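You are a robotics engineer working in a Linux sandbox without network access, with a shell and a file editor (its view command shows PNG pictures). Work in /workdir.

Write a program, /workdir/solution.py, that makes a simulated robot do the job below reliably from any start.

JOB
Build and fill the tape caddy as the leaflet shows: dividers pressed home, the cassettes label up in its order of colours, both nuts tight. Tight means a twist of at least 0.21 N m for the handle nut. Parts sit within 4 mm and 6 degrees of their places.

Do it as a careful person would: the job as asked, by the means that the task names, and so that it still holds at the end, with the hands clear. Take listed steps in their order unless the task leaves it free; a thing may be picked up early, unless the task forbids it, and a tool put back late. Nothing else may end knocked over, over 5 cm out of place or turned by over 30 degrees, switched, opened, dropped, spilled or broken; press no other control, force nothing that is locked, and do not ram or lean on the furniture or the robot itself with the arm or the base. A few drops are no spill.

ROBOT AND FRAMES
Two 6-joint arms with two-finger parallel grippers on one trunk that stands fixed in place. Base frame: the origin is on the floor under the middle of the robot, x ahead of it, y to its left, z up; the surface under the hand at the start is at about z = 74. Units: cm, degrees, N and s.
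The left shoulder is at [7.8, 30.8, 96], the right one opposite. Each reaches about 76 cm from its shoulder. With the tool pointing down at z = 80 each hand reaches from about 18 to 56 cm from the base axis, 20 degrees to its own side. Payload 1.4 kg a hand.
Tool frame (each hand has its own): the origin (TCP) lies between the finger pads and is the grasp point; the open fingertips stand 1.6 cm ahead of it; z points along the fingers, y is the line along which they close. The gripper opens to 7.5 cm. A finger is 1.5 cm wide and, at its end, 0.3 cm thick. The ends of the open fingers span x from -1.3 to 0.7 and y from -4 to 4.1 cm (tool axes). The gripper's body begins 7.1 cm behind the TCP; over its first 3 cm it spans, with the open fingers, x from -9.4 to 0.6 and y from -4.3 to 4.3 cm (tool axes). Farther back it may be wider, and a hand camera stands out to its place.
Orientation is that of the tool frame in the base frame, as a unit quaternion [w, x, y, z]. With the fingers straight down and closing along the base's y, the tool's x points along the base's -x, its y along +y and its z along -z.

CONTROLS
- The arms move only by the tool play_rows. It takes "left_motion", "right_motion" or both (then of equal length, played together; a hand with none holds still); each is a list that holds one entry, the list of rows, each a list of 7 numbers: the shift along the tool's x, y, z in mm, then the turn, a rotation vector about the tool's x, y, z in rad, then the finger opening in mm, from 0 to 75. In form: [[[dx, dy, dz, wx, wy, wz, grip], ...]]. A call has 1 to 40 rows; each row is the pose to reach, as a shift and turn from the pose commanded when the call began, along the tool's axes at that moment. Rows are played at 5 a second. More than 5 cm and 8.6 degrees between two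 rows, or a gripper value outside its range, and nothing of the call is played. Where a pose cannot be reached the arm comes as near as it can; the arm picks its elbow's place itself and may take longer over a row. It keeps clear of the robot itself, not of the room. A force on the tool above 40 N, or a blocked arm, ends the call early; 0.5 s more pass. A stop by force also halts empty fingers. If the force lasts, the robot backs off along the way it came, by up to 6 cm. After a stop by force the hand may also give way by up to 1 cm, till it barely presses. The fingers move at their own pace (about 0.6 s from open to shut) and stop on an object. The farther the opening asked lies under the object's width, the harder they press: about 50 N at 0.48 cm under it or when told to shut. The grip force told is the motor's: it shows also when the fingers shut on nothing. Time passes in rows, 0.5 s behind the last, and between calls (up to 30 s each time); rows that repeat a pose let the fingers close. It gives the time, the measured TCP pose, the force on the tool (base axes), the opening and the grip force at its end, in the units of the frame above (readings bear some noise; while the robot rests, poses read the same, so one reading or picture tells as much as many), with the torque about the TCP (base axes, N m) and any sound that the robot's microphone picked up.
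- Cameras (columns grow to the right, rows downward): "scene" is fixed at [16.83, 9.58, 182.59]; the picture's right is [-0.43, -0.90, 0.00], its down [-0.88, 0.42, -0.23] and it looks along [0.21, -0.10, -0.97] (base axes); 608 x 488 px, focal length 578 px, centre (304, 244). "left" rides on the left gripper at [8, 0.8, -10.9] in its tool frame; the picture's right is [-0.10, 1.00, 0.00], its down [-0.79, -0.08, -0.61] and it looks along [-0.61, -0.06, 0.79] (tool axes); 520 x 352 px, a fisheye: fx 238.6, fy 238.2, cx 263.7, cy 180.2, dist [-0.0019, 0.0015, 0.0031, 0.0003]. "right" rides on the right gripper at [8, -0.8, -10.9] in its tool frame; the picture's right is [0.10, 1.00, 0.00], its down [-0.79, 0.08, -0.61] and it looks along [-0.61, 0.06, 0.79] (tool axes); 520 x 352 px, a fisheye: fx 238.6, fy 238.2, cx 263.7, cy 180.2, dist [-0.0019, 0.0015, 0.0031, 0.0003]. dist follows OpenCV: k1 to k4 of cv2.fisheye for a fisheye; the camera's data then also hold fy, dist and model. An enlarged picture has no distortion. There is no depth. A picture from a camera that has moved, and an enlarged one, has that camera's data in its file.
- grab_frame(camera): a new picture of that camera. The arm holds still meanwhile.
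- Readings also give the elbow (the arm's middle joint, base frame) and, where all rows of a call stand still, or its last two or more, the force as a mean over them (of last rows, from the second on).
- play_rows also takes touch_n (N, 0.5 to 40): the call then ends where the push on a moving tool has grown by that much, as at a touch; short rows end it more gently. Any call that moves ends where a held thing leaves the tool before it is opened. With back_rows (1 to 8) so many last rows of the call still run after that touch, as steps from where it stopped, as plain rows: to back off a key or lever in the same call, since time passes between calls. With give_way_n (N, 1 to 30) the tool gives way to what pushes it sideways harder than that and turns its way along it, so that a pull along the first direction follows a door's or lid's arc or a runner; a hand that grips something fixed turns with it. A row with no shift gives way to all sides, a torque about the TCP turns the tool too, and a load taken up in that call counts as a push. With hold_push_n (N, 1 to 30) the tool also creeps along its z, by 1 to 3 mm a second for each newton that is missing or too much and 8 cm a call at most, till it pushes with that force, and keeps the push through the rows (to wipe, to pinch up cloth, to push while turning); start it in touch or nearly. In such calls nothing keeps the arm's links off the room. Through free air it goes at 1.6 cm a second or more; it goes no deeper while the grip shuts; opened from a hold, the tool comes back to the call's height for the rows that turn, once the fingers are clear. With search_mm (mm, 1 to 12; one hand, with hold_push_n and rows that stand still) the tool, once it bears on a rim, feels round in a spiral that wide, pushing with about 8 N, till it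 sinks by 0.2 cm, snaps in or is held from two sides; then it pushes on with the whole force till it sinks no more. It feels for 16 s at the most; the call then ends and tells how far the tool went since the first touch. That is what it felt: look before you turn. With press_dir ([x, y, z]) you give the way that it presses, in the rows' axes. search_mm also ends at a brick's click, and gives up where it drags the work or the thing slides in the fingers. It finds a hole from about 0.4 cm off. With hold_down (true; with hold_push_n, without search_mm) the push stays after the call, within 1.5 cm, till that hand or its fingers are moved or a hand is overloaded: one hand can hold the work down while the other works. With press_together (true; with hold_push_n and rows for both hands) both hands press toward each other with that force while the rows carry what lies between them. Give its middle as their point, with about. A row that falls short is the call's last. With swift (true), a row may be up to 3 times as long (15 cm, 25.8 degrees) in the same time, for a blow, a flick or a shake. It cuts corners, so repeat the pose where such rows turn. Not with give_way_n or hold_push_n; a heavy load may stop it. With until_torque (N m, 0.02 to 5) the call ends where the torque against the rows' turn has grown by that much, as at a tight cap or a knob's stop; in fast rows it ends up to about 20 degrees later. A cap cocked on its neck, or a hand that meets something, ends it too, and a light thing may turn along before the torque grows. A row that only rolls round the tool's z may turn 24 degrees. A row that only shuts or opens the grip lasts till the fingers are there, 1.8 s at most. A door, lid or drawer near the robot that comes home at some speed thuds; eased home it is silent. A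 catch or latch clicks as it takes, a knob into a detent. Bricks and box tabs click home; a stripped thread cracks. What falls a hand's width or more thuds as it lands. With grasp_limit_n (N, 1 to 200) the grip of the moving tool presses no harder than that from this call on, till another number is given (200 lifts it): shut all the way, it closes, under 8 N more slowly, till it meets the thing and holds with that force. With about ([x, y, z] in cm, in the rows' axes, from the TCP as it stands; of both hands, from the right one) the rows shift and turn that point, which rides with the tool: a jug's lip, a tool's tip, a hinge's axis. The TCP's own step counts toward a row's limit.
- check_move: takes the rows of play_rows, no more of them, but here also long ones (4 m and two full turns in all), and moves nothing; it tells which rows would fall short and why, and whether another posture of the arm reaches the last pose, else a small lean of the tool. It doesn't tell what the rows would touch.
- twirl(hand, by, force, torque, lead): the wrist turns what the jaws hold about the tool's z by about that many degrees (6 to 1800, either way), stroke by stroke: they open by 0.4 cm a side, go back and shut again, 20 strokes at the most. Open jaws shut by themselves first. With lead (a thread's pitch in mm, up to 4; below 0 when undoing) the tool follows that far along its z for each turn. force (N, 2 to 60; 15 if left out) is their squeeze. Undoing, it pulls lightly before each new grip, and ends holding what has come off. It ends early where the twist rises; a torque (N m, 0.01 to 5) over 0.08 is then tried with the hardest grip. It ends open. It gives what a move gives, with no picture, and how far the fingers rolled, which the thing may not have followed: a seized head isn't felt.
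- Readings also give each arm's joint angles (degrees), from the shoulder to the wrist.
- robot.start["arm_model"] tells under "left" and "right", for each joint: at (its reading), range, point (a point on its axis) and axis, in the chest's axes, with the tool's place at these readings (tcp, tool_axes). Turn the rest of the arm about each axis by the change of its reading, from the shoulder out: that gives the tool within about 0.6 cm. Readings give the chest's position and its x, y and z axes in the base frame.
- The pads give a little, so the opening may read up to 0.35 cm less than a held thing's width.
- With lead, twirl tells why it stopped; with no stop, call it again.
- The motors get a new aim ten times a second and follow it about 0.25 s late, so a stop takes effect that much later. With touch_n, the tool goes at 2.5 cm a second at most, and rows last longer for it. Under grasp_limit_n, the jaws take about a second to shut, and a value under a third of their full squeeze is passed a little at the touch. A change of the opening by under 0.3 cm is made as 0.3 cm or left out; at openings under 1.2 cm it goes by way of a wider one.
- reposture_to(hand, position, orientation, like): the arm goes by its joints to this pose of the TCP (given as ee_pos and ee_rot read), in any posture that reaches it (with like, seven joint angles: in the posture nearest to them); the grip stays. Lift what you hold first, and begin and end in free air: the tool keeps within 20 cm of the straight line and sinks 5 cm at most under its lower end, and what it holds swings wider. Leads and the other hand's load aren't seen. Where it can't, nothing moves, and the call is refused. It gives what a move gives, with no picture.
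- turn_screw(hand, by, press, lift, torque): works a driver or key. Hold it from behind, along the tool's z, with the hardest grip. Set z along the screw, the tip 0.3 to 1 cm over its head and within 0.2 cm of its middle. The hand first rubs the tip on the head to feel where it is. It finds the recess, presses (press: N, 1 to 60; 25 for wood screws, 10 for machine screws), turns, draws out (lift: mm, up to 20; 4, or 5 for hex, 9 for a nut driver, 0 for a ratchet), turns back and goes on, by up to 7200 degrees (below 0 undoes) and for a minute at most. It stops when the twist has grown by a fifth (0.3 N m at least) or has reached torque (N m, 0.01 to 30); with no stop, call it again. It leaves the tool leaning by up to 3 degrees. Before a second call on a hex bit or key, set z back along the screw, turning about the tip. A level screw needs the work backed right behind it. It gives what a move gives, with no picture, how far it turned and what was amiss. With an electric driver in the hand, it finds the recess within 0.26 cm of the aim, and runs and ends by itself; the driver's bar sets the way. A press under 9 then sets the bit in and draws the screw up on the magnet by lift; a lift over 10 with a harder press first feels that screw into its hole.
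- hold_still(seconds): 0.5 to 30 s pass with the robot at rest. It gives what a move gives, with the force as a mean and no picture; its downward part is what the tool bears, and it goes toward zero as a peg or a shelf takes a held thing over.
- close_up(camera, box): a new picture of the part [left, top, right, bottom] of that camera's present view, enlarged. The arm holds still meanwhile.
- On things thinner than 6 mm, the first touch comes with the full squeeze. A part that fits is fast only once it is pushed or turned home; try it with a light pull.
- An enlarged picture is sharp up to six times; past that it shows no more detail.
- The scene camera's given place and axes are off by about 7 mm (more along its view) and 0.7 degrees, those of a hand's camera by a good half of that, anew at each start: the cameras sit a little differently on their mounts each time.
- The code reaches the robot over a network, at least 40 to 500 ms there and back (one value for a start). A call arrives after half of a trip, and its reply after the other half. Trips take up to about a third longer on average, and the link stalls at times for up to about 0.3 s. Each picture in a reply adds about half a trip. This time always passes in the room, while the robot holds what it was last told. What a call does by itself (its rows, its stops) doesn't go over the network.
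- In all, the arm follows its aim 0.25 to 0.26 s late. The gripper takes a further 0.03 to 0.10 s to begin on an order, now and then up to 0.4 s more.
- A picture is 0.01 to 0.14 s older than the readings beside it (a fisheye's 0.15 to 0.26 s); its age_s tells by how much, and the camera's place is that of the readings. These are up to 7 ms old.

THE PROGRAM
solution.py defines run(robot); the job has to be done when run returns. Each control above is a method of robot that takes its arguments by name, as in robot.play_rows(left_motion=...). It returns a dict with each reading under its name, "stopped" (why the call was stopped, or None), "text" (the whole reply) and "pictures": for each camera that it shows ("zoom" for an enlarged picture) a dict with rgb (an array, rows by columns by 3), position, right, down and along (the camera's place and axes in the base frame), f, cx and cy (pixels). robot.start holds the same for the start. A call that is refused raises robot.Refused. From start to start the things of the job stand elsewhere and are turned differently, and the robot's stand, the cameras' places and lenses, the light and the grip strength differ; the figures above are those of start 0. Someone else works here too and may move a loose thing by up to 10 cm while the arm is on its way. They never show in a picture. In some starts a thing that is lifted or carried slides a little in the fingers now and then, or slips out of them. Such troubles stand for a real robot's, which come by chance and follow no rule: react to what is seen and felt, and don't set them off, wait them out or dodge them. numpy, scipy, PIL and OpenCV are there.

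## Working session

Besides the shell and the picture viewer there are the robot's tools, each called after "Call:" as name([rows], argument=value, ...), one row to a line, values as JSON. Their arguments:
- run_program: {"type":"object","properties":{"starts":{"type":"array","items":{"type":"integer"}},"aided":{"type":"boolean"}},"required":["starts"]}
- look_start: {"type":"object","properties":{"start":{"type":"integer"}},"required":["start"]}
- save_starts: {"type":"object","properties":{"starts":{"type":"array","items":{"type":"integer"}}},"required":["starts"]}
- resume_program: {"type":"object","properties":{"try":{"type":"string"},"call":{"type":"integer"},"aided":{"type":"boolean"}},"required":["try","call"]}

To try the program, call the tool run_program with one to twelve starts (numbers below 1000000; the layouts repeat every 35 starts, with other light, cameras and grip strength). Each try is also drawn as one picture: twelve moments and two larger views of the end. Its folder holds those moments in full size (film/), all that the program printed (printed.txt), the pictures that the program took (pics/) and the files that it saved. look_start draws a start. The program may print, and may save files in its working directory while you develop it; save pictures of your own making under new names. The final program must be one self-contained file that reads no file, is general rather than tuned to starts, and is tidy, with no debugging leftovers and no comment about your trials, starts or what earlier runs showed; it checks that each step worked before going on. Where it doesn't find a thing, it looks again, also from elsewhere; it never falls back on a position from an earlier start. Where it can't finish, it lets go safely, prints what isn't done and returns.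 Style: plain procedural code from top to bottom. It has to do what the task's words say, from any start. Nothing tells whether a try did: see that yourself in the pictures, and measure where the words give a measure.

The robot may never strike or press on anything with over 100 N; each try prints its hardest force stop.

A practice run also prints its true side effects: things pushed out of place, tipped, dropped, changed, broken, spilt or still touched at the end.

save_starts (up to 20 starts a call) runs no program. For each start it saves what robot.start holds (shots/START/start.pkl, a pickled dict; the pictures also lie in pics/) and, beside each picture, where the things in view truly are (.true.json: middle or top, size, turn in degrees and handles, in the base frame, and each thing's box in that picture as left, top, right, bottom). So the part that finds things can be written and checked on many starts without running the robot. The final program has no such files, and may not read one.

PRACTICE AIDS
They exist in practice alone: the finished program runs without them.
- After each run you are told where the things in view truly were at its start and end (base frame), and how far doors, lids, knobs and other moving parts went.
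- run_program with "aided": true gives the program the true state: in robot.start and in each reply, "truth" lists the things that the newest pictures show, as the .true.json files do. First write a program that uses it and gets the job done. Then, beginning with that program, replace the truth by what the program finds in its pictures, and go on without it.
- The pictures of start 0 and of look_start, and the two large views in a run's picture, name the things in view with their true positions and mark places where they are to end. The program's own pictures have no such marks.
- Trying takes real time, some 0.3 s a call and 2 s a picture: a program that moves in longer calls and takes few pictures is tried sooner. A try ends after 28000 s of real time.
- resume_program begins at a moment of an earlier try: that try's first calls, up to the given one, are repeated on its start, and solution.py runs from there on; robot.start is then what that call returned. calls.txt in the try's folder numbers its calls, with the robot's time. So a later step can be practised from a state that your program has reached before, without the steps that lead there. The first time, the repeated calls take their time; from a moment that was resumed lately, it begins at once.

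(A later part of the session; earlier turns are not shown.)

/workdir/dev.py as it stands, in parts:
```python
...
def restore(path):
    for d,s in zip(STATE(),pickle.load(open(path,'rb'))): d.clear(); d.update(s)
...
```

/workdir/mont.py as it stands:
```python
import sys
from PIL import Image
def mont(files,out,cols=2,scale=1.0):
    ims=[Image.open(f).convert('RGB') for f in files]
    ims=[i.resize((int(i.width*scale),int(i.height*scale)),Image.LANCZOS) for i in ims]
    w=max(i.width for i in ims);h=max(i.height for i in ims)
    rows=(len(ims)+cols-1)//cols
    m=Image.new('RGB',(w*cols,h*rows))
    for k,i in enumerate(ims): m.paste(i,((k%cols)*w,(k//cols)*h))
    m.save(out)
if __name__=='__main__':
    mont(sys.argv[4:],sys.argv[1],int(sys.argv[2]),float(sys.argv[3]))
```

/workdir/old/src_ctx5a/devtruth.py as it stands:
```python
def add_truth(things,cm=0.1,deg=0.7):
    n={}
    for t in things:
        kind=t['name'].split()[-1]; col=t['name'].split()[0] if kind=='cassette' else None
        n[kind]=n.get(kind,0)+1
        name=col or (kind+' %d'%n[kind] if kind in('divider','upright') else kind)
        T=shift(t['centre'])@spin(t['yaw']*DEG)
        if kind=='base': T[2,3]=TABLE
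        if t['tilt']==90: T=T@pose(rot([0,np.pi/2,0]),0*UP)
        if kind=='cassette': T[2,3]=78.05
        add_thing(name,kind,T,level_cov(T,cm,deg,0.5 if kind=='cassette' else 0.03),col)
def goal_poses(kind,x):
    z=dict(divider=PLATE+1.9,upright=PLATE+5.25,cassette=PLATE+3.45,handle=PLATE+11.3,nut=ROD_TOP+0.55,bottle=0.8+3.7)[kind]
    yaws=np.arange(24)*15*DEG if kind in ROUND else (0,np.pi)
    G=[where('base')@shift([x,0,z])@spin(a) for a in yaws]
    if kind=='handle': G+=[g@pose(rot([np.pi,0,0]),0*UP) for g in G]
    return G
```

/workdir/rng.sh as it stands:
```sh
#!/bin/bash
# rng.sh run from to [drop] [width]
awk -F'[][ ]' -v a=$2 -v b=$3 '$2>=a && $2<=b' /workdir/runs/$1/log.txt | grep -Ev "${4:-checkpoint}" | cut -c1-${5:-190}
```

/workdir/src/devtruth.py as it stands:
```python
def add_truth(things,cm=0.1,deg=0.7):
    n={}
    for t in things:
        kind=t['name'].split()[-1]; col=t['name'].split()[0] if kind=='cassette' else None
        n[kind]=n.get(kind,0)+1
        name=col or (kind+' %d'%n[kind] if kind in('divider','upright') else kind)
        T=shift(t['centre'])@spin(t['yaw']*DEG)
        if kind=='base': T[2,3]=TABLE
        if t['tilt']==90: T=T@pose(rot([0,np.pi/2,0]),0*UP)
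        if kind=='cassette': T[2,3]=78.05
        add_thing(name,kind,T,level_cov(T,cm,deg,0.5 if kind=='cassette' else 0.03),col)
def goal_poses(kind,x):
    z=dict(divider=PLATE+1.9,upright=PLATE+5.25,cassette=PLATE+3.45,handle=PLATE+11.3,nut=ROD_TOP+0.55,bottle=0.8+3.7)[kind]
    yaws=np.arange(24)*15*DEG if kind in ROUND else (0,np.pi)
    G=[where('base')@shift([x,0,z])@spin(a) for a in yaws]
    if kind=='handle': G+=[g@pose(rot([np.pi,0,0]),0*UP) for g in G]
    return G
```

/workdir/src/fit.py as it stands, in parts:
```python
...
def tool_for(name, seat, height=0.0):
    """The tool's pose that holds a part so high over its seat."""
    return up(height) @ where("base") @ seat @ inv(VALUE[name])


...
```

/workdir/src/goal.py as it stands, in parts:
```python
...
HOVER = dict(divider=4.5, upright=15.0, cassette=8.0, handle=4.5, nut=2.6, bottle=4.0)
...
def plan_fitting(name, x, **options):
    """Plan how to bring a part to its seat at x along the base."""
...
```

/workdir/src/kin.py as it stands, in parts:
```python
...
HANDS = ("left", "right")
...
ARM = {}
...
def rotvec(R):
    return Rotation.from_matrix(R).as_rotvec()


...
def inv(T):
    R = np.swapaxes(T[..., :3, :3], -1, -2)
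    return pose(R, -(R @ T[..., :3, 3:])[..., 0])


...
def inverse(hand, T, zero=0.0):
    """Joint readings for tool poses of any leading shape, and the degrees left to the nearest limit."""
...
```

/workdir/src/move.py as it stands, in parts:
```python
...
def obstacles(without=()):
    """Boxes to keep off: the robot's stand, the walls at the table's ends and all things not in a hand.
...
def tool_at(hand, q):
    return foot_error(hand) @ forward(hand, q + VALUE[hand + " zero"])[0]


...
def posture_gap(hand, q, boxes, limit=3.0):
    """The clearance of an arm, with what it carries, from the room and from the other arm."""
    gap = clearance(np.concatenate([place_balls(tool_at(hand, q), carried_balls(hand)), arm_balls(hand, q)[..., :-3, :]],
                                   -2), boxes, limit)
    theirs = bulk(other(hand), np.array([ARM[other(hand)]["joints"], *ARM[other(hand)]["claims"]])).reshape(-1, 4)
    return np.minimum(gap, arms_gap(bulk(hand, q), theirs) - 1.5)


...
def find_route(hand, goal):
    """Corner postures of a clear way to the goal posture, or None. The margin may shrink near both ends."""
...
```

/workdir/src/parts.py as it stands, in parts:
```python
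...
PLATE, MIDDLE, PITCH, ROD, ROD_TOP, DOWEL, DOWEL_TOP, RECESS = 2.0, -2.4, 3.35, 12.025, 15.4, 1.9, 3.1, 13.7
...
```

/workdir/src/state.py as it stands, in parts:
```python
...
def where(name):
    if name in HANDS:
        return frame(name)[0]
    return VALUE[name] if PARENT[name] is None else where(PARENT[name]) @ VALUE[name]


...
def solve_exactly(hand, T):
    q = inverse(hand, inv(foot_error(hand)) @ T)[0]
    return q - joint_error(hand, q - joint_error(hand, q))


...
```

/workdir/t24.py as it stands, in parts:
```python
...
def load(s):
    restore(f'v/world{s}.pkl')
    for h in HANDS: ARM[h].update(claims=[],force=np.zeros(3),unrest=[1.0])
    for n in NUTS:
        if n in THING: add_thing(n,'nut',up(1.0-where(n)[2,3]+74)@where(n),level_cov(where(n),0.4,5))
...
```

View /workdir/v/m.png

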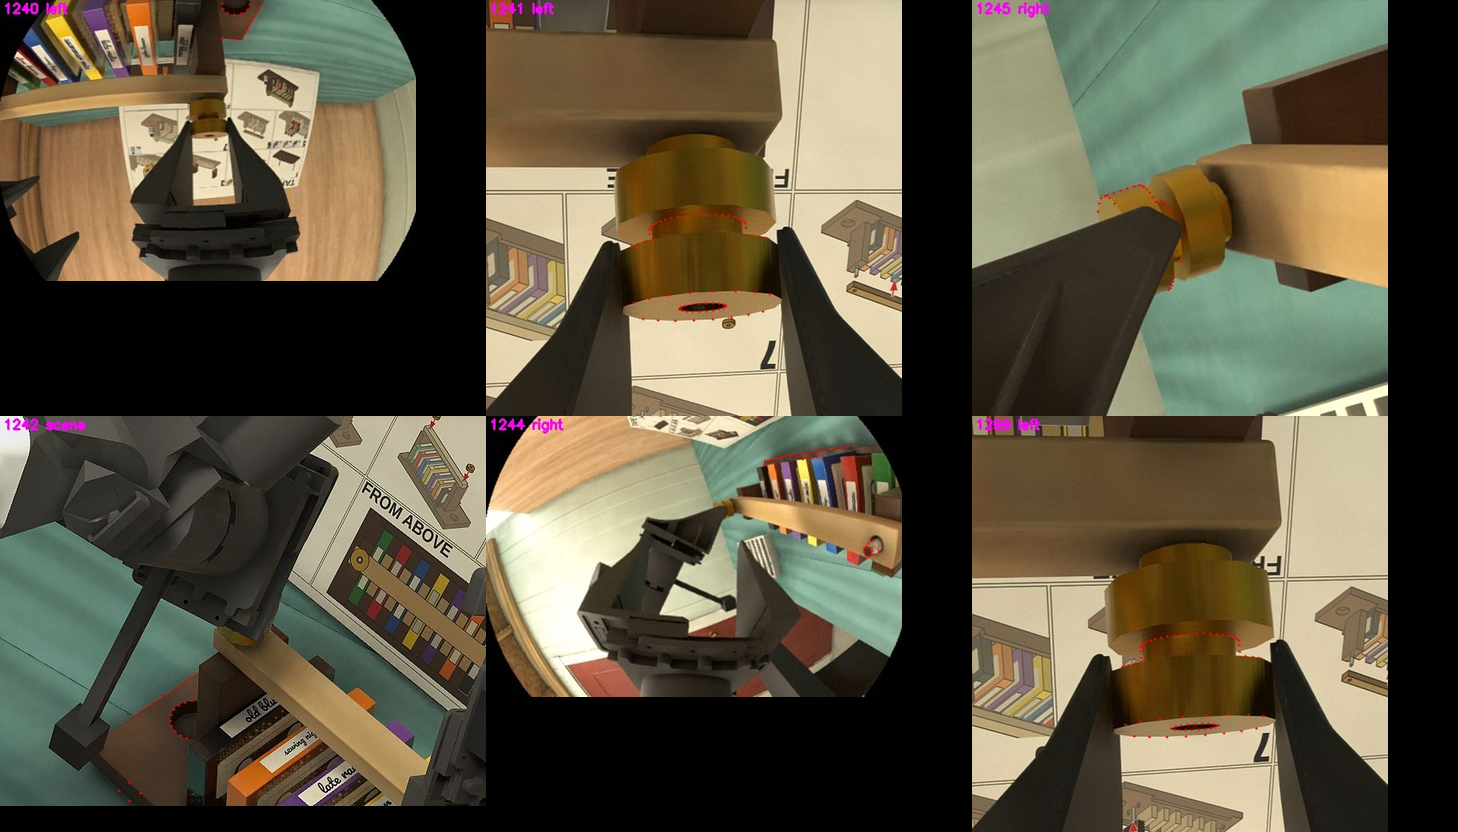

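```bash
cd /workdir && for s in 1 3 4 5 6 7 8 10 12 13 14; do echo "== $s"; grep -E "NUT |FITTED nut|DONE nut|FAILED nut|twist" runs/024_start$s/log.txt | python -c "
import sys,re
out=[]
for l in sys.stdin:
    w=re.sub(r'[\[\]]',' ',l).split()
    if w[3]=='NUT': out.append('%.1f:%s'%(float(w[4]),w[7]))
    elif w[3]=='twist':
        if out[-1].startswith('t'): out[-1]='t%.2f'%max(float(out[-1][1:]),float(w[4]))
        else: out.append('t%.2f'%float(w[4]))
    else: out.append(w[3]+('\n' if w[3]!='FITTED' else ''))
print(' '.join(out))"; done
```

```text
== 1
FITTED 0.0:15.84 0.3:15.74 0.6:15.74 0.9:15.7 1.2:15.65 1.5:15.65 1.8:15.57 2.1:15.56 2.4:15.53 2.8:15.45 3.1:15.45 3.4:15.4 3.7:15.37 4.0:15.35 4.3:15.21 t0.06 4.6:15.26 t0.05 4.9:15.24 t0.09 5.2:15.17 t0.08 5.5:15.15 t0.09 5.8:15.1 t0.09 6.1:15.11 t0.02 6.4:15.11 0.0:15.12 t0.42 DONE
 FAILED
 FAILED
 FAILED

== 3
FITTED 0.0:15.83 0.5:15.79 1.0:15.71 1.5:15.65 2.0:15.61 2.5:15.54 3.0:15.47 3.5:15.37 4.0:15.32 4.5:15.26 t0.06 5.0:15.22 t0.09 5.5:15.17 t0.07 6.0:15.15 t0.37 DONE
 FITTED 0.0:15.82 0.4:15.83 0.8:15.8 1.2:15.74 1.7:15.71 2.1:15.64 2.5:15.65 2.9:15.57 3.3:15.51 3.8:15.48 4.2:15.43 4.6:15.35 5.0:15.31 t0.06 5.4:15.26 t0.08 5.8:15.21 t0.06 6.2:15.19 t0.43 DONE

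== 4
FITTED 0.0:15.88 0.6:15.82 1.1:15.78 1.7:15.68 2.2:15.63 2.8:15.57 3.3:15.5 3.9:15.39 4.4:15.32 5.0:15.24 t0.09 5.6:15.17 t0.04 6.1:15.08 t0.39 DONE
 FITTED 0.0:15.87 0.3:15.85 0.7:15.81 1.0:15.77 1.3:15.73 1.7:15.7 2.0:15.65 2.3:15.57 2.7:15.56 3.0:15.53 3.3:15.56 3.7:15.5 4.0:15.61 4.3:15.46 4.7:15.4 5.0:15.35 5.3:15.32 5.7:15.27 t0.06 6.0:15.24 t0.06 6.3:15.23 t0.39 DONE

== 5
FITTED 0.0:15.79 0.4:15.77 0.8:15.75 1.2:15.71 1.6:15.65 1.9:15.61 2.3:15.59 2.7:15.51 3.1:15.45 3.5:15.39 3.9:15.4 4.3:15.36 4.7:15.3 t0.07 5.1:15.3 t0.09 5.4:15.2 t0.01 5.8:15.17 t0.07 6.2:15.12 t0.45 DONE
 FITTED 0.0:15.87 0.3:15.83 0.7:15.79 1.0:15.77 1.3:15.72 1.7:15.68 2.0:15.64 2.3:15.6 2.7:15.57 3.0:15.54 3.3:15.48 3.7:15.44 4.0:15.41 4.3:15.38 4.7:15.33 5.0:15.28 t0.07 5.3:15.24 t0.05 5.7:15.22 t0.08 6.0:15.16 t0.43 DONE

== 6
FITTED 0.0:15.76 0.6:15.7 1.1:15.67 1.7:15.58 2.2:15.54 2.8:15.41 3.3:15.44 3.9:15.4 4.4:15.32 t0.05 5.0:15.27 t0.08 5.6:15.19 t0.06 6.1:15.12 t0.38 DONE
 FITTED 0.0:15.89 0.6:15.89 1.1:15.75 1.7:15.67 2.2:15.59 2.8:15.51 3.3:15.48 3.9:15.33 4.4:15.22 t0.06 5.0:15.22 t0.05 5.6:15.14 t0.04 6.1:15.14 t0.43 DONE

== 7
FITTED 0.0:15.85 0.5:15.88 0.9:15.8 1.4:15.71 1.9:15.71 2.4:15.61 2.8:15.55 3.3:15.48 3.8:15.37 4.2:15.37 4.7:15.3 t0.07 5.2:15.23 t0.06 5.7:15.2 t0.04 6.1:15.13 t0.40 DONE
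 FITTED 0.0:15.84 0.4:15.81 0.8:15.74 1.2:15.72 1.6:15.66 1.9:15.61 2.3:15.55 2.7:15.49 3.1:15.44 3.5:15.39 3.9:15.34 4.3:15.27 t0.07 4.7:15.26 t0.07 5.1:15.17 t0.05 5.4:15.14 t0.06 5.8:15.09 t0.07 6.2:15.05 t0.48 DONE

== 8
FITTED 0.0:15.73 0.3:15.83 0.6:15.76 0.9:15.76 1.2:15.68 1.5:15.62 1.8:15.66 2.1:15.57 2.4:15.56 2.8:15.44 3.1:15.42 3.4:15.42 0.0:15.51 0.3:15.43 0.6:15.37 0.9:15.37 0.0:15.33 0.3:15.32 0.6:15.32 FAILED
 FAILED

== 10
FITTED 0.0:15.82 0.4:15.71 0.8:15.73 1.2:15.67 1.6:15.6 1.9:15.59 2.3:15.51 2.7:15.46 3.1:15.4 3.5:15.37 3.9:15.33 4.3:15.22 t0.06 4.7:15.21 t0.06 5.1:15.19 t0.11 5.4:15.1 t0.06 5.8:15.06 t0.06 6.2:15.03 t0.42 DONE
 FITTED FITTED FAILED
 FAILED
 FAILED

== 12
FITTED 0.0:15.89 0.6:15.84 1.1:15.74 1.7:15.68 2.2:15.57 2.8:15.49 3.3:15.42 3.9:15.35 4.4:15.32 t0.04 5.0:15.24 t0.05 5.6:15.14 t0.06 6.1:15.07 t0.37 DONE
 FITTED 0.0:15.86 0.4:15.82 0.7:15.77 1.1:15.74 1.4:15.7 1.8:15.64 2.2:15.6 2.5:15.56 2.9:15.52 3.2:15.46 3.6:15.42 4.0:15.38 4.3:15.34 4.7:15.29 t0.10 5.1:15.24 t0.11 5.4:15.2 t0.09 5.8:15.15 t0.07 6.1:15.12 t0.49 DONE

== 13
FITTED 0.0:15.85 0.6:15.81 1.1:15.74 1.7:15.71 2.2:15.61 2.8:15.57 3.3:15.49 3.9:15.38 4.4:15.3 t0.05 5.0:15.21 t0.10 5.6:15.09 t0.07 6.1:15.07 t0.52 DONE
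 FITTED 0.0:15.83 0.5:15.85 1.0:15.76 1.5:15.73 2.0:15.64 2.5:15.56 3.0:15.48 3.5:15.39 4.0:15.38 4.5:15.26 t0.08 5.0:15.21 t0.06 5.5:15.14 t0.07 6.0:15.06 t0.37 DONE

== 14
FITTED 0.0:15.85 0.4:15.82 0.9:15.77 1.3:15.72 1.8:15.65 2.2:15.61 2.7:15.56 3.1:15.51 3.6:15.43 4.0:15.39 4.4:15.34 4.9:15.27 t0.04 5.3:15.2 t0.08 5.8:15.15 t0.03 6.2:15.11 t0.45 DONE
 FAILED
 FAILED
 FAILED
```

```bash
cd /workdir && ./rng.sh 024_start8 1165 1222 "checkpoint|settled" | cut -c1-150 | head -40; R=runs/024_start8; python mont.py v/m.png 4 0.7 $R/o1175.jpg $R/o1176.jpg $R/o1201.jpg $R/o1221.jpg
```

```text
[1169 1746s 76] track left nut 1 share 0.9 90 surprise 0.946 [ 0.08 -0.02 -0.02 -0.18 -0.12 -0.01] 
[1169 1746s 76] NUT 3.06 [ 9.63  0.06 15.42] [56.13 -5.77 74.01]
[1175 1760s 76] track left base share 0.353 17 surprise 4.79 [ 0.21 -0.13  0.08 -0.15 -0.15  0.04] 
[1176 1760s 76] track left nut 1 share 0.358 67 surprise 5.35 [ 0.07 -0.15  0.22 -0.22 -0.14 -0.09] 
[1176 1760s 76] NUT 3.36 [ 9.63  0.06 15.42] [56.13 -5.77 74.01]
[1180 1765s 76] track left nut 1 share 0.964 84 surprise 6.03 [-0.    0.26  0.09  0.17  0.16  0.13] 
[1180 1765s 76] NUT 0 [ 9.63  0.06 15.51] [56.12 -5.69 74.01]
[1187 1780s 76] track left nut 1 share 0.9 90 surprise 2.48 [-0.13 -0.08 -0.13 -0.03  0.13 -0.04] 
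[1187 1780s 76] NUT 0.306 [ 9.63  0.07 15.43] [56.09 -5.71 74.01]
[1195 1794s 77] track left nut 1 share 0.909 88 surprise 0.83 [-0.05 -0.04 -0.09  0.09  0.08 -0.03] 
[1195 1794s 77] NUT 0.611 [ 9.63  0.07 15.37] [56.08 -5.72 74.01]
[1200 1807s 77] track left base share 0.0714 14 surprise 3.29 [ 0.23  0.05 -0.02  0.12 -0.24  0.09] 
[1201 1807s 77] track left nut 1 share 0.165 85 surprise 6.65 [ 0.07 -0.01  0.29 -0.19 -0.21  0.02] 
[1201 1807s 77] NUT 0.917 [ 9.63  0.07 15.37] [56.08 -5.72 74.01]
[1205 1812s 77] track left nut 1 share 0.963 82 surprise 3.94 [ 0.09  0.23 -0.08  0.01  0.14  0.09] 
[1205 1812s 77] NUT 0 [ 9.63  0.07 15.33] [56.1  -5.66 74.01]
[1212 1828s 77] track left base share 1 12 surprise 1.8 [-0.08  0.14 -0.07  0.17  0.04 -0.03] 
[1213 1828s 77] track left nut 1 share 0.889 90 surprise 3.72 [-0.07 -0.13  0.02  0.05  0.03 -0.04] 
[1213 1828s 77] NUT 0.306 [ 9.62  0.04 15.32] [56.05 -5.71 74.01]
[1220 1843s 78] track left base share 0.214 14 surprise 3.66 [ 0.24  0.   -0.    0.05 -0.23  0.09] 
[1221 1843s 78] track left nut 1 share 0.205 88 surprise 3.75 [ 0.09  0.19  0.06 -0.02 -0.02  0.13] 
[1221 1843s 78] NUT 0.611 [ 9.62  0.04 15.32] [56.05 -5.71 74.01]
[1222 1846s 78] FAILED nut 1
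```

View /workdir/v/m.png

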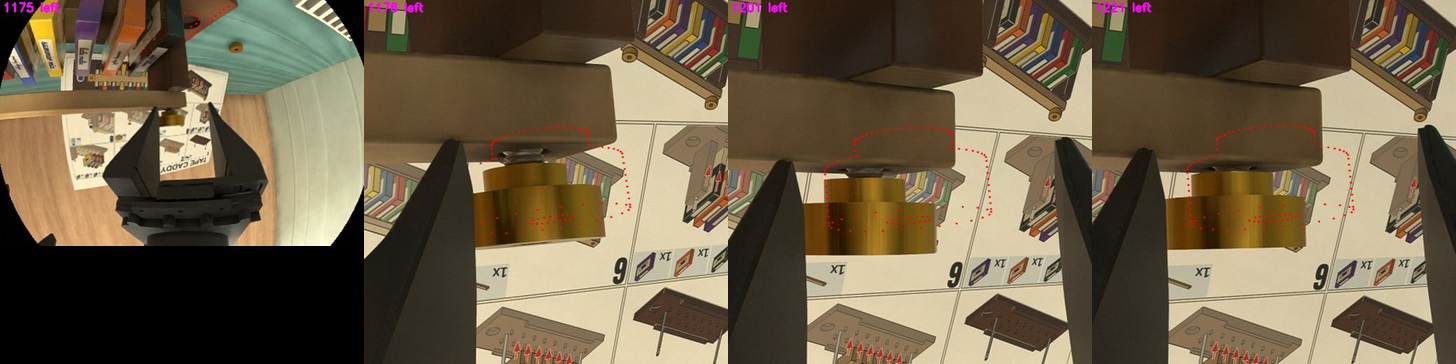

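```bash
cd /workdir && cat > t50.py <<'E'
from dev import *
run,a,b=sys.argv[1],int(sys.argv[2]),int(sys.argv[3])
import glob
restore(sorted(glob.glob(f'runs/{run}/state*.pkl'))[-1])
np.set_printoptions(precision=2)
for n,h,f,g,C,T,F,M,gap in pickle.load(open(f'runs/{run}/rec.pkl','rb')):
    if a<=n<=b: print(n,h[0],f,g,T[:3,3],'lag',(T[:3,3]-C[:3,3]),np.degrees(rotvec(T[:3,:3]@C[:3,:3].T)).round(1),'F',np.array(F),'M',np.array(M),gap,np.degrees(inverse(h,T)[0]).round(0))
E
python t50.py 024_start8 1163 1180
```

```text
1163 l nudge settle [57.12  2.6  90.78] lag [ 0.08 -0.08 -0.19] [-0.4  0.2 -0.3] F [-0.3  1.   0.3] M [-0.01 -0.01  0.01] 4.62 [ 37.  56.  46.  49. 134.  53.]
1164 l set_grip tighten [57.07  2.76 91.04] lag [0.03 0.08 0.07] [ 0.3  0.2 -0.1] F [-1.54  1.33 -0.31] M [-0.12 -0.08  0.  ] 2.85 [ 37.  56.  46.  50. 135.  53.]
1165 l swing tighten [57.83  3.72 90.77] lag [0.06 0.14 0.07] [0.2 0.  0.4] F [-3.4  0.1  0.4] M [-0.06 -0.05  0.06] 2.85 [ 18.  55.  48.  47.  47. -54.]
1166 l set_grip tighten [57.83  3.69 90.81] lag [0.06 0.11 0.11] [ 0.3 -0.1  0.2] F [-3.34  0.82 -0.42] M [0.   0.   0.03] 4.56 [ 18.  55.  48.  47.  47. -54.]
1167 l swing tighten [56.99  2.52 90.85] lag [ 0.02 -0.11  0.05] [-0.3 -0.2 -0.6] F [-2.   1.1  0.4] M [-0.01  0.   -0.04] 4.56 [ 37.  56.  46.  49. 134.  52.]
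1170 l nudge settle [56.98  2.68 90.78] lag [ 0.   -0.07  0.11] [-0.1  0.  -0.7] F [ 0.6 -0.2  1.1] M [-0.03  0.01 -0.06] 4.56 [ 37.  56.  46.  49. 134.  52.]
1171 l set_grip tighten [56.96  2.67 90.35] lag [-0.02 -0.08 -0.32] [-0.1  0.5 -0.1] F [-1.15  2.03 -0.04] M [-0.06 -0.03 -0.08] 2.94 [ 37.  57.  45.  50. 134.  53.]
1172 l swing tighten [57.78  3.98 90.12] lag [-0.1   0.14 -0.16] [0.6 0.4 0.4] F [-3.2  0.4  0.1] M [-0.03  0.03  0.03] 2.94 [ 18.  55.  49.  47.  48. -54.]
1173 l set_grip tighten [57.92  3.95 90.4 ] lag [0.04 0.11 0.12] [0.4 0.2 0.4] F [-1.98  0.32 -0.31] M [0.   0.04 0.02] 4.62 [ 18.  55.  49.  47.  48. -54.]
1174 l swing tighten [55.56  3.11 90.6 ] lag [-1.18  0.52  0.25] [ 2.9  2.8 -1.6] F [-11.    2.2   6.8] M [-0.19  0.02 -0.17] 4.59 [ 38.  58.  42.  56. 134.  52.]
1177 l rise tighten [55.71  3.02 94.77] lag [ 0.1  -0.06  0.2 ] [-0.3 -0.2 -0.3] F [-1.7  1.3 -0.8] M [ 0.   -0.02  0.02] 4.62 [ 38.  62.  25.  69. 133.  52.]
1178 l go reach [57.    2.68 94.08] lag [-0.03 -0.03 -0.33] [ 0.3  0.6 -0.4] F [ 4.  -3.4 -0.2] M [ 0.    0.06 -0.02] 4.62 [ 37.  58.  35.  59. 134.  52.]
```

```bash
cd /workdir && ./rng.sh 024_start14 0 95 "checkpoint|track|calibrate|holes" | grep -iE "nut|ORDER|mount" | cut -c1-220 | head -24; ./rng.sh 024_start14 1617 1634 "checkpoint|track"; echo; ./rng.sh 024_start9 0 95 "checkpoint|holes|guesses|marks" | cut -c1-220
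```

```text
[16 6s 6] guesses nut [(4.7, 0.63, [47.5, 24.8, 75.0]), (4.7, 0.63, [47.6, 24.8, 75.0])]
[17 6s 6] guesses nut [(6.4, 0.85, [47.6, 24.9, 75.0])]
[17 6s 6] marks nut 1 [0.91]
[17 6s 7] guesses nut []
[24 28s 7] guesses nut []
[28 39s 8] mount left 0.983 [-0.18 -0.35 13.93] [-0.26 -0.26 13.85]
[35 56s 9] guesses nut []
[40 72s 9] mount right 1 [-0.49 -0.13 13.47] [-0.37 -0.24 13.54]
[41 72s 9] guesses nut []
[43 75s 10] guesses nut []
[45 78s 10] guesses nut []
[47 82s 10] guesses nut []
[51 92s 11] guesses nut []
[53 96s 11] guesses nut []
[55 99s 11] guesses nut []
[57 102s 11] guesses nut []
[59 107s 11] guesses nut []
[61 110s 12] guesses nut []
[63 112s 12] guesses nut []
[65 115s 12] guesses nut []
[67 118s 12] guesses nut []
[70 124s 13] guesses nut []
[72 126s 13] guesses nut []
[74 130s 13] guesses nut []
[1617 2458s 123] PLAN bottle 1.61 [('left', 3.0, [46.6, 12.9, 78.4])]
[1623 2472s 124] settled 1 0.0623 [-1.2  2.2  1.2]
[1628 2478s 124] settled 0 0.129 [0.  0.2 0. ]
[1629 2480s 124] gripped bottle 2.88 3
[1632 2483s 126] SETBACK fit
[1632 2483s 126] PLAN bottle 0.628 [('left', 3.0, [46.6, 12.9, 78.4])]
[1633 2483s 129] SETBACK fit
[1633 2483s 129] PLAN bottle 0.63 [('left', 3.0, [46.6, 12.9, 78.4])]
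[1634 2483s 131] SETBACK fit
[1634 2483s 131] PLAN bottle 0.631 [('left', 3.0, [46.6, 12.9, 78.4])]

[20 26s 8] calibrate left 0.903 320 4.74 [ 0.62 -0.74  1.51 -3.23 -3.29  2.52]
[22 31s 8] calibrate left 0.856 305 4.26 [-0.33 -0.02 -0.41  0.02 -0.39 -0.1 ]
[24 35s 8] calibrate left 0.893 299 2.79 [ 0.32 -0.44 -0.28 -0.65 -0.39  0.36]
[27 42s 9] calibrate left 0.757 367 2.36 [ 0.16  0.16  0.22 -0.03 -0.31 -0.22]
[29 46s 9] calibrate left 0.925 279 0.544 [ 0.09 -0.02 -0.01  0.05 -0.1   0.1 ]
[29 46s 9] mount left 0.983 [ 0.52 -0.44 13.04] [ 0.45 -0.54 13.11]
[31 52s 9] calibrate right 0.746 260 4.56 [ 0.12 -1.15  0.1  -6.09  1.08 -1.48]
[33 55s 9] calibrate right 0.752 254 2.16 [ 0.11 -0.03 -0.27 -0.42 -0.21 -0.27]
[33 55s 9] mount right 0.9 [-0.06 -0.38 13.11] [-0.1  -0.36 13.28]
[35 58s 9] calibrate right 0.824 284 6.04 [-0.23 -0.29  0.04 -0.21  0.2   0.39]
[37 63s 10] calibrate right 0.822 314 5.51 [ 0.28  0.03 -0.03  0.09 -0.34 -0.02]
[37 63s 10] mount right 0.867 [-0.07 -0.38 13.12] [-0.06 -0.37 13.13]
[37 63s 10] ORDER None missing []
```

```bash
cd /workdir && ls runs/024_start14/o00*.jpg | head -30 | tr '\n' ' '; ls runs/024_start9/o00*.jpg | tr '\n' ' '
```

```text
runs/024_start14/o0017.jpg runs/024_start14/o0019.jpg runs/024_start14/o0021.jpg runs/024_start14/o0023.jpg runs/024_start14/o0024.jpg runs/024_start14/o0026.jpg runs/024_start14/o0028.jpg runs/024_start14/o0030.jpg runs/024_start14/o0032.jpg runs/024_start14/o0034.jpg runs/024_start14/o0035.jpg runs/024_start14/o0038.jpg runs/024_start14/o0040.jpg runs/024_start14/o0041.jpg runs/024_start14/o0043.jpg runs/024_start14/o0045.jpg runs/024_start14/o0047.jpg runs/024_start14/o0051.jpg runs/024_start14/o0053.jpg runs/024_start14/o0055.jpg runs/024_start14/o0057.jpg runs/024_start14/o0059.jpg runs/024_start14/o0061.jpg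 runs/024_start14/o0063.jpg runs/024_start14/o0065.jpg runs/024_start14/o0067.jpg runs/024_start14/o0070.jpg runs/024_start14/o0072.jpg runs/024_start14/o0074.jpg runs/024_start14/o0076.jpg runs/024_start9/o0018.jpg runs/024_start9/o0020.jpg runs/024_start9/o0022.jpg runs/024_start9/o0024.jpg runs/024_start9/o0027.jpg runs/024_start9/o0029.jpg runs/024_start9/o0031.jpg runs/024_start9/o0033.jpg runs/024_start9/o0035.jpg runs/024_start9/o0037.jpg 
```

```bash
cd /workdir && R=runs/024_start14; python mont.py v/m.png 3 0.9 $R/o0017.jpg $R/o0043.jpg $R/o0045.jpg $R/o0053.jpg $R/o0055.jpg runs/024_start9/o0018.jpg
```

```text
(no output)
```

View /workdir/v/m.png

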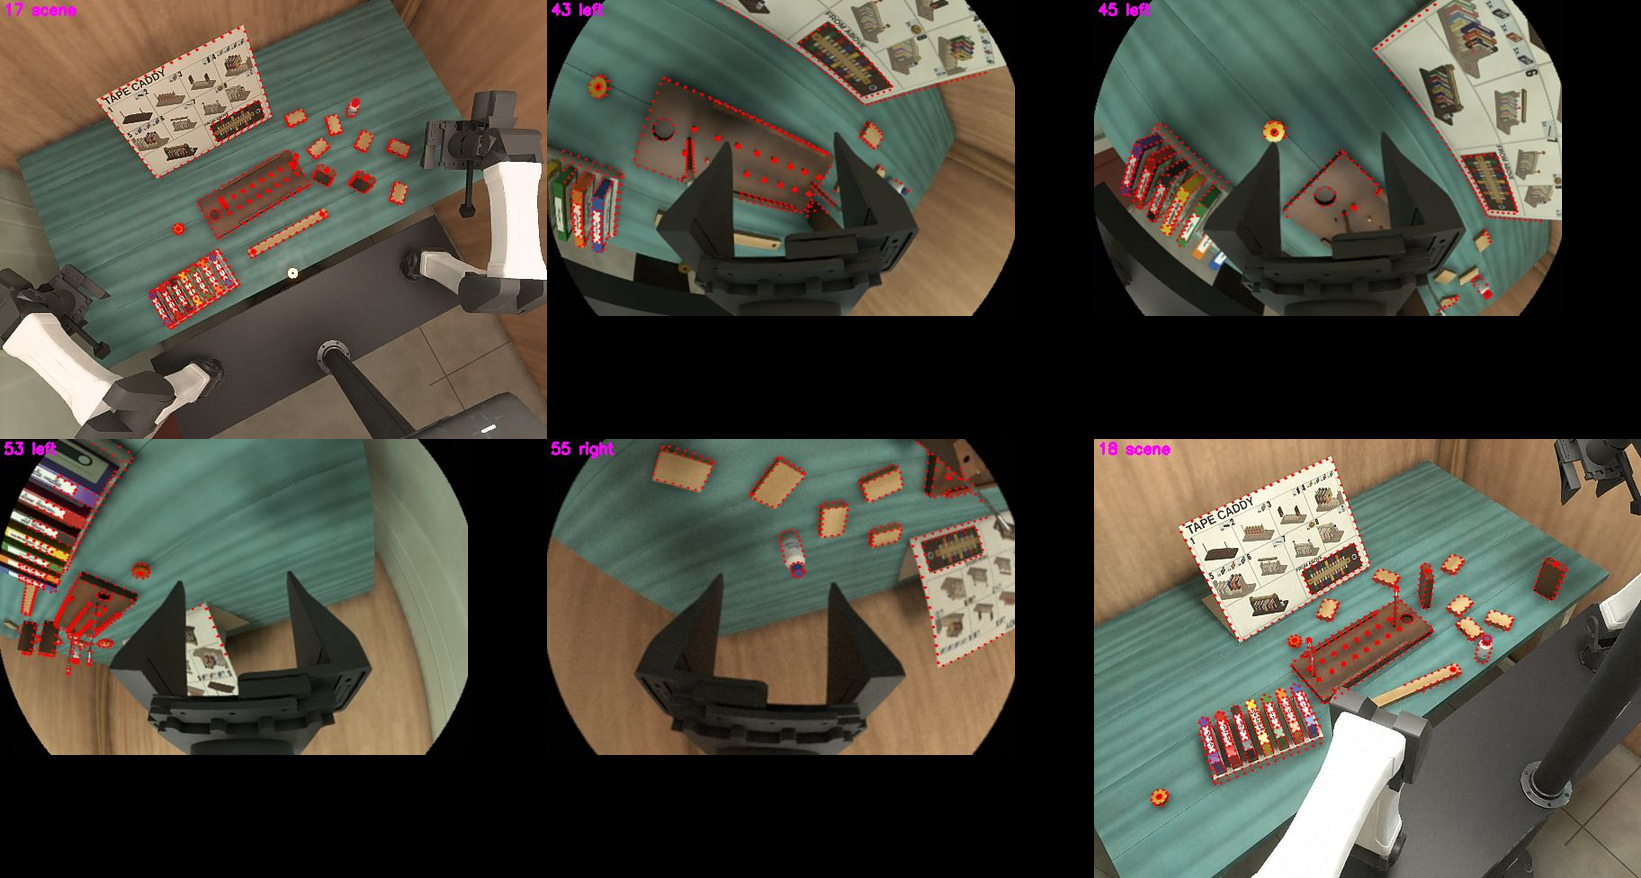

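```bash
cd /workdir && cat > t51.py <<'E'
from dev import *
restore('runs/024_start14/state1640.pkl')
for h in HANDS: print(h,np.degrees(ARM[h]['joints']),where(h)[:3,3],ARM[h]['held'])
cost,steps=plan_fitting('bottle',RECESS); hand,start,G,w,goal=steps[0]
seat=inv(where('base'))@goal
T=tool_for('bottle',seat,HOVER['bottle']); q=solve_exactly(hand,T); print(np.degrees(q),T)
boxes=obstacles()
print(posture_gap(hand,np.array([ARM[hand]['joints'],q]),boxes))
print(find_route(hand,q))
for a in np.linspace(0,1,11):
    qq=ARM[hand]['joints']*(1-a)+q*a; print(a,posture_gap(hand,qq[None],boxes),tool_at(hand,qq)[:3,3])
E
python t51.py; ./rng.sh 024_start10 522 532 "checkpoint|track" | cut -c1-200;  ./rng.sh 024_start13 560 630 "checkpoint|settled|track (scene|left|right) (base|rack|handle|bottle|nut|div)" | cut -c1-200 | head -50
```

```text
[526 992s 51] sighted right doubt 0.048 [-0.02 -0.03  0.05  0.35  0.34 -0.24]
[526 992s 51] FITTED divider 1 True 1 [-0.21 -0.27  0.49  0.35  0.34 -0.24]
[526 992s 51] DONE divider 1
[527 992s 51] PLAN upright 2 1.72 [('right', 2.0, [56.7, -3.9, 81.2])]
[528 1000s 53] SETBACK pick
[529 1000s 54] PLAN upright 2 1.95 [('right', 2.0, [56.7, -3.9, 81.2])]
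[529 1000s 55] SETBACK pick
[530 1000s 56] PLAN upright 2 2.08 [('right', 2.0, [56.7, -3.9, 81.2])]
[530 1000s 58] SETBACK pick
[531 1000s 58] PLAN upright 2 1.98 [('right', 2.0, [56.7, -3.9, 81.2])]
[531 1000s 60] SETBACK pick
[532 1000s 61] PLAN upright 2 1.82 [('right', 2.0, [56.7, -3.9, 81.2])]
[532 1000s 62] SETBACK pick
[560 822s 53] sink -0.244 [2.  0.8 0.6] [ -0.15  -0.31 114.66  -0.03  -0.12   0.06]
[561 824s 53] sink -0.235 [ 3.1  1.1 -0.4] [ -1.01  -1.   101.71  -0.16  -0.12   0.05]
[562 826s 53] sink 0.0643 [1.2 0.5 0.4] [-0.39  0.69 91.84  0.19  0.02 -0.04]
[563 828s 53] sink 0.0454 [1.2 0.3 0. ] [ 0.96  0.07 78.66  0.2   0.05 -0.15]
[564 830s 53] sink 0.215 [-0.2  0.3  0.3] [-0.34  0.24 67.36  0.2   0.13 -0.01]
[565 831s 53] sink 0.167 [-1.  -0.2 -0.4] [ 0.06  1.13 53.9   0.2   0.02 -0.04]
[566 833s 53] sink 0.128 [-0.5 -1.2  0.2] [-0.49 -0.07 40.52  0.21  0.02 -0.04]
[567 835s 53] sink 0.158 [-0.1 -0.3  0. ] [-0.03  0.27 27.74 -0.15 -0.11  0.04]
[568 837s 53] sink 0.0413 [ 0.1 -0.4  0.1] [-0.2   0.07 13.85 -0.14 -0.11  0.04]
[569 838s 53] sink 0.0108 [ 0.8  0.8 -0.8] [-0.16 -0.4  10.56 -0.14 -0.11  0.04]
[570 839s 53] sink 0.0998 [ 0.  -0.5  0.2] [-0.44 -0.28  8.46 -0.14 -0.12  0.04]
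[571 840s 53] sink 0.0293 [-0.1  0.4  0.7] [-0.71  0.34  4.76 -0.14 -0.12  0.04]
[572 842s 53] sink -0.0905 [-1.4 -0.5 -1.5] [ 0.38  0.1   0.69  0.21  0.14 -0.02]
[573 843s 53] sink 0.15 [-0.8 -0.8  1.1] [ 0.71  0.51  0.09  0.21  0.17 -0.14]
[574 844s 53] sink 0.351 [0.1 0.  7.9] [ 1.01  0.61 -0.91  0.21  0.17 -0.14]
[579 849s 53] track right upright 1 share 0.663 86 surprise 1.22 [-0.07  0.03  0.01  0.08  0.02  0.13] 
[579 849s 53] sighted right doubt 0.041 [-0.05  0.04 -0.02  0.1   0.11  0.11]
[579 849s 53] FITTED upright 1 True 0 [-0.46  0.37 -0.21  0.1   0.11  0.11]
[579 849s 53] DONE upright 1
[580 849s 53] track scene upright 2 share 0.565 23 surprise 0.0188 [ 0.   -0.    0.   -0.01  0.01 -0.  ] 
[582 854s 54] track right upright 2 share 0.204 54 surprise 2.54 [-0.21  0.05  0.12 -0.11 -0.32  0.  ] 
[582 854s 54] LOST upright 2
[584 854s 54] guesses upright []
[586 861s 55] guesses upright [(7.0, 0.32, [57.9, -12.4, 79.2])]
[587 861s 55] guesses upright []
[587 861s 55] marks upright 2 []
[589 865s 55] guesses upright [(28.6, 0.58, [59.1, -12.4, 76.8]), (23.7, 0.48, [58.3, -10.4, 76.8]), (12.6, 0.32, [55.8, -13.1, 79.2])]
[590 865s 55] guesses upright [(25.9, 0.52, [59.1, -12.1, 76.8])]
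[590 865s 55] marks upright 2 [0.35]
[591 865s 55] guesses upright [(26.1, 0.53, [59.1, -12.0, 76.8])]
[591 865s 55] marks upright 2 [0.31]
[594 877s 56] guesses upright [(29.5, 0.59, [59.1, -12.2, 76.8]), (18.3, 0.45, [82.1, -14.7, 76.8]), (18.1, 0.44, [81.0, -14.7, 76.8]), (18.1, 0.39, [81.9, -14.8, 79.2])]
[595 877s 56] guesses upright [(15.9, 0.36, [55.7, -11.9, 79.2])]
[595 877s 56] marks upright 2 [0.29]
[596 877s 56] guesses upright [(26.9, 0.61, [79.4, -14.9, 79.2]), (26.1, 0.67, [78.9, -14.6, 76.8]), (26.0, 0.45, [81.5, -12.9, 75.0])]
[596 877s 56] marks upright 2 [0.17 0.2 ]
[597 877s 56] guesses upright [(16.3, 0.37, [55.7, -11.9, 79.2]), (16.2, 0.32, [57.7, -10.4, 76.8])]
[597 877s 57] marks upright 2 [0.28 0.16]
[599 884s 57] guesses upright [(20.5, 0.4, [58.6, -12.5, 76.8]), (18.9, 0.37, [58.2, -11.5, 76.8])]
[600 884s 57] guesses upright [(21.3, 0.41, [58.8, -12.6, 76.8])]
[600 884s 57] marks upright 2 [0.44]
[602 888s 58] guesses upright [(25.9, 0.49, [58.4, -12.6, 76.8]), (24.4, 0.46, [80.8, -14.8, 79.2]), (22.1, 0.52, [80.0, -13.4, 75.0]), (22.1, 0.52, [80.1, -13.3, 75.0])]
[603 888s 58] guesses upright [(29.5, 0.55, [59.4, -12.1, 76.8])]
[603 888s 58] marks upright 2 [0.49]
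[604 888s 58] guesses upright [(22.9, 0.44, [78.2, -15.4, 79.2]), (21.5, 0.48, [78.1, -14.8, 76.8]), (16.4, 0.39, [81.0, -12.8, 75.0])]
[604 888s 58] marks upright 2 [0.29 0.09]
[605 888s 58] guesses upright [(22.8, 0.39, [78.5, -14.9, 79.2]), (18.8, 0.44, [85.2, -14.4, 76.8]), (17.8, 0.4, [79.9, -12.9, 75.0])]
[605 888s 58] marks upright 2 [0.14 0.04]
[607 893s 59] guesses upright [(6.7, 0.35, [85.1, 25.2, 76.8])]
[608 893s 59] guesses upright [(14.1, 0.33, [76.8, 23.6, 75.0])]Traceback (most recent call last):
  File "/workdir/t51.py", line 2, in <module>
    restore('runs/024_start14/state1640.pkl')
    ~~~~~~~^^^^^^^^^^^^^^^^^^^^^^^^^^^^^^^^^^
  File "/workdir/dev.py", line 85, in restore
    for d,s in zip(STATE(),pickle.load(open(path,'rb'))): d.clear(); d.update(s)
                                       ~~~~^^^^^^^^^^^
FileNotFoundError: [Errno 2] No such file or directory: 'runs/024_start14/state1640.pkl'
```

```bash
cd /workdir && grep -n "upright 2" runs/024_start13/log.txt | grep -E "track|holes" | cut -c1-150 | awk -F'[][ ]' '$2<=582' | tail -12; grep -E "PLAN|DONE" runs/024_start13/log.txt | head -22 | cut -c1-150; R=runs/024_start13; ls $R/o05[3-9]*.jpg | tr '\n' ' '
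```

```text
230:[179 298s 23] track scene upright 2 share 0.75 20 surprise 0.0533 [ 0.   -0.01 -0.    0.04  0.01  0.  ] 
306:[236 368s 27] track scene upright 2 share 0.7 20 surprise 0.196 [0.02 0.02 0.   0.01 0.01 0.  ] 
337:[260 403s 29] track scene upright 2 share 0.65 20 surprise 0.00535 [ 0.01  0.    0.    0.01  0.   -0.  ] 
393:[308 474s 33] track scene upright 2 share 0.6 15 surprise 0.043 [ 0.01  0.   -0.   -0.03  0.01 -0.  ] 
421:[333 511s 35] track scene upright 2 share 0.7 20 surprise 0.0321 [-0.   -0.01 -0.    0.02  0.   -0.  ] 
472:[374 570s 39] track scene upright 2 share 0.7 20 surprise 0.0226 [-0.   -0.   -0.    0.03  0.   -0.  ] 
502:[401 617s 42] track scene upright 2 share 0.65 20 surprise 0.15 [ 0.   -0.01  0.    0.03  0.01  0.  ] 
578:[467 694s 46] track scene upright 2 share 0.65 20 surprise 0.0381 [ 0.   -0.    0.    0.01  0.01 -0.  ] 
605:[492 734s 48] track scene upright 2 share 0.609 23 surprise 0.263 [ 0.02  0.02  0.   -0.02  0.02 -0.  ] 
655:[533 788s 51] track scene upright 2 share 0.652 23 surprise 0.203 [ 0.01  0.01 -0.   -0.06  0.   -0.  ] 
709:[580 849s 53] track scene upright 2 share 0.565 23 surprise 0.0188 [ 0.   -0.    0.   -0.01  0.01 -0.  ] 
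710:[582 854s 54] track right upright 2 share 0.204 54 surprise 2.54 [-0.21  0.05  0.12 -0.11 -0.32  0.  ] 
[50 99s 13] PLAN divider 6 5.48 [('left', 3.8, [37.5, -16.5, 77.0]), ('right', 1.4, [48.9, 9.9, 77.9])]
[79 144s 15] PLAN divider 6 2.47 [('right', 1.4, [48.9, 9.9, 77.9])]
[126 214s 16] DONE divider 6
[129 220s 20] PLAN divider 5 6.88 [('right', 6.0, [34.5, -48.0, 74.7]), ('right', 6.0, [33.0, -18.0, 75.9]), ('right', 1.4, [49.0, -0.1, 77.9])]
[153 257s 22] PLAN divider 5 4.25 [('right', 6.0, [34.5, -43.5, 75.9]), ('right', 1.4, [49.0, -0.1, 77.9])]
[179 298s 24] PLAN divider 5 1.55 [('right', 1.4, [49.0, -0.1, 77.9])]
[235 368s 27] DONE divider 5
[236 368s 28] PLAN divider 2 5.26 [('right', 3.8, [37.5, -16.5, 77.0]), ('left', 1.4, [49.0, 3.3, 77.9])]
[260 403s 29] PLAN divider 2 2.27 [('left', 1.4, [49.0, 3.3, 77.9])]
[307 474s 32] DONE divider 2
[308 474s 34] PLAN divider 4 5.81 [('right', 3.8, [33.0, -21.0, 77.0]), ('right', 1.4, [49.0, 6.7, 77.9])]
[333 511s 36] PLAN divider 4 2.53 [('right', 1.4, [49.0, 6.7, 77.9])]
[373 570s 39] DONE divider 4
[376 576s 41] PLAN divider 3 4.25 [('right', 6.0, [33.0, -21.0, 75.9]), ('right', 1.4, [49.0, -3.4, 77.9])]
[401 617s 43] PLAN divider 3 1.65 [('right', 1.4, [49.0, -3.4, 77.9])]
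[466 694s 46] DONE divider 3
[469 701s 47] PLAN divider 1 5.39 [('right', 3.8, [33.0, -16.5, 77.0]), ('right', 1.4, [49.1, -6.7, 77.9])]
[492 734s 49] PLAN divider 1 2.6 [('right', 1.4, [49.0, -6.7, 77.9])]
[532 788s 51] DONE divider 1
[533 788s 52] PLAN upright 1 1.62 [('right', 2.0, [49.0, -10.4, 81.2])]
[579 849s 53] DONE upright 1
[711 1049s 81] PLAN upright 2 inf []
runs/024_start13/o0531.jpg runs/024_start13/o0532.jpg runs/024_start13/o0533.jpg runs/024_start13/o0535.jpg runs/024_start13/o0537.jpg runs/024_start13/o0542.jpg runs/024_start13/o0545.jpg runs/024_start13/o0547.jpg runs/024_start13/o0548.jpg runs/024_start13/o0549.jpg runs/024_start13/o0551.jpg runs/024_start13/o0552.jpg runs/024_start13/o0553.jpg runs/024_start13/o0578.jpg runs/024_start13/o0579.jpg runs/024_start13/o0580.jpg runs/024_start13/o0582.jpg runs/024_start13/o0583.jpg runs/024_start13/o0584.jpg runs/024_start13/o0587.jpg runs/024_start13/o0591.jpg runs/024_start13/o0597.jpg 
```

```bash
cd /workdir && R=runs/024_start13; python mont.py v/m.png 3 0.85 $R/o0533.jpg $R/o0580.jpg $R/o0582.jpg $R/o0587.jpg $R/o0591.jpg $R/o0597.jpg; python t50.py 024_start13 534 581 | awk '{print}' | grep -E "go|rise" | cut -c1-200
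```

```text
534 r go reach [ 50.   -31.94  94.71] lag [0.05 0.07 0.29] [-0.2  0.  -0.4] F [ 0.  -0.3  1.1] M [-0.02  0.06 -0.02] 3.4 [  0.  29.  76.  60. 110.  54.]
536 r go reach [ 49.09 -31.98  87.88] lag [ 0.06 -0.06  0.23] [-0.2 -0.1 -0.4] F [-0.2 -0.3  0.2] M [-0.02  0.02 -0.03] 3.4 [  0.  29.  91.  44. 110.  54.]
544 r rise pick [ 48.85 -31.97  86.54] lag [-0.09  0.   -0.27] [-0.   0.3  0.1] F [ 0.2  0.1 -1.6] M [ 0.01  0.01 -0.03] 1.94 [  0.  30.  93.  41. 109.  53.]
546 r go reach [ 47.52 -10.62 100.39] lag [-0.05 -0.16 -0.09] [-0.5  0.8 -0.4] F [1.9 0.4 0.8] M [-0.02  0.06  0.  ] 1.94 [26. 30. 62. 65. 99. 24.]
575 r relax let_go [ 47.62 -10.53  85.49] lag [ 0.02 -0.03  0.07] [0.1 0.1 0. ] F [-0.3  0.3  2.5] M [-0.04  0.07 -0.02] 1.94 [26. 33. 92. 31. 99. 24.]
576 r set_grip let_go [ 47.67 -10.59  85.51] lag [ 0.07 -0.09  0.09] [ 0.1  0.1 -0.1] F [-0.67 -0.06  0.79] M [-0.06 -0.01 -0.01] 3.43 [26. 33. 92. 31. 99. 24.]
577 r rise let_go [ 47.79 -10.66  92.53] lag [ 0.08 -0.01 -0.23] [-0.1 -0.1 -0.1] F [ 0.4 -0.2 -0.8] M [ 0.02  0.   -0.03] 3.43 [26. 29. 82. 45. 99. 24.]
581 r go reach [ 67.75 -19.65  83.98] lag [-0.29 -0.1   0.04] [-0.3  0.5 -0.6] F [-3.3  0.  -0.5] M [-0.05 -0.02 -0.03] 3.43 [  7.  55.  68.  13.  71. -52.]
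```

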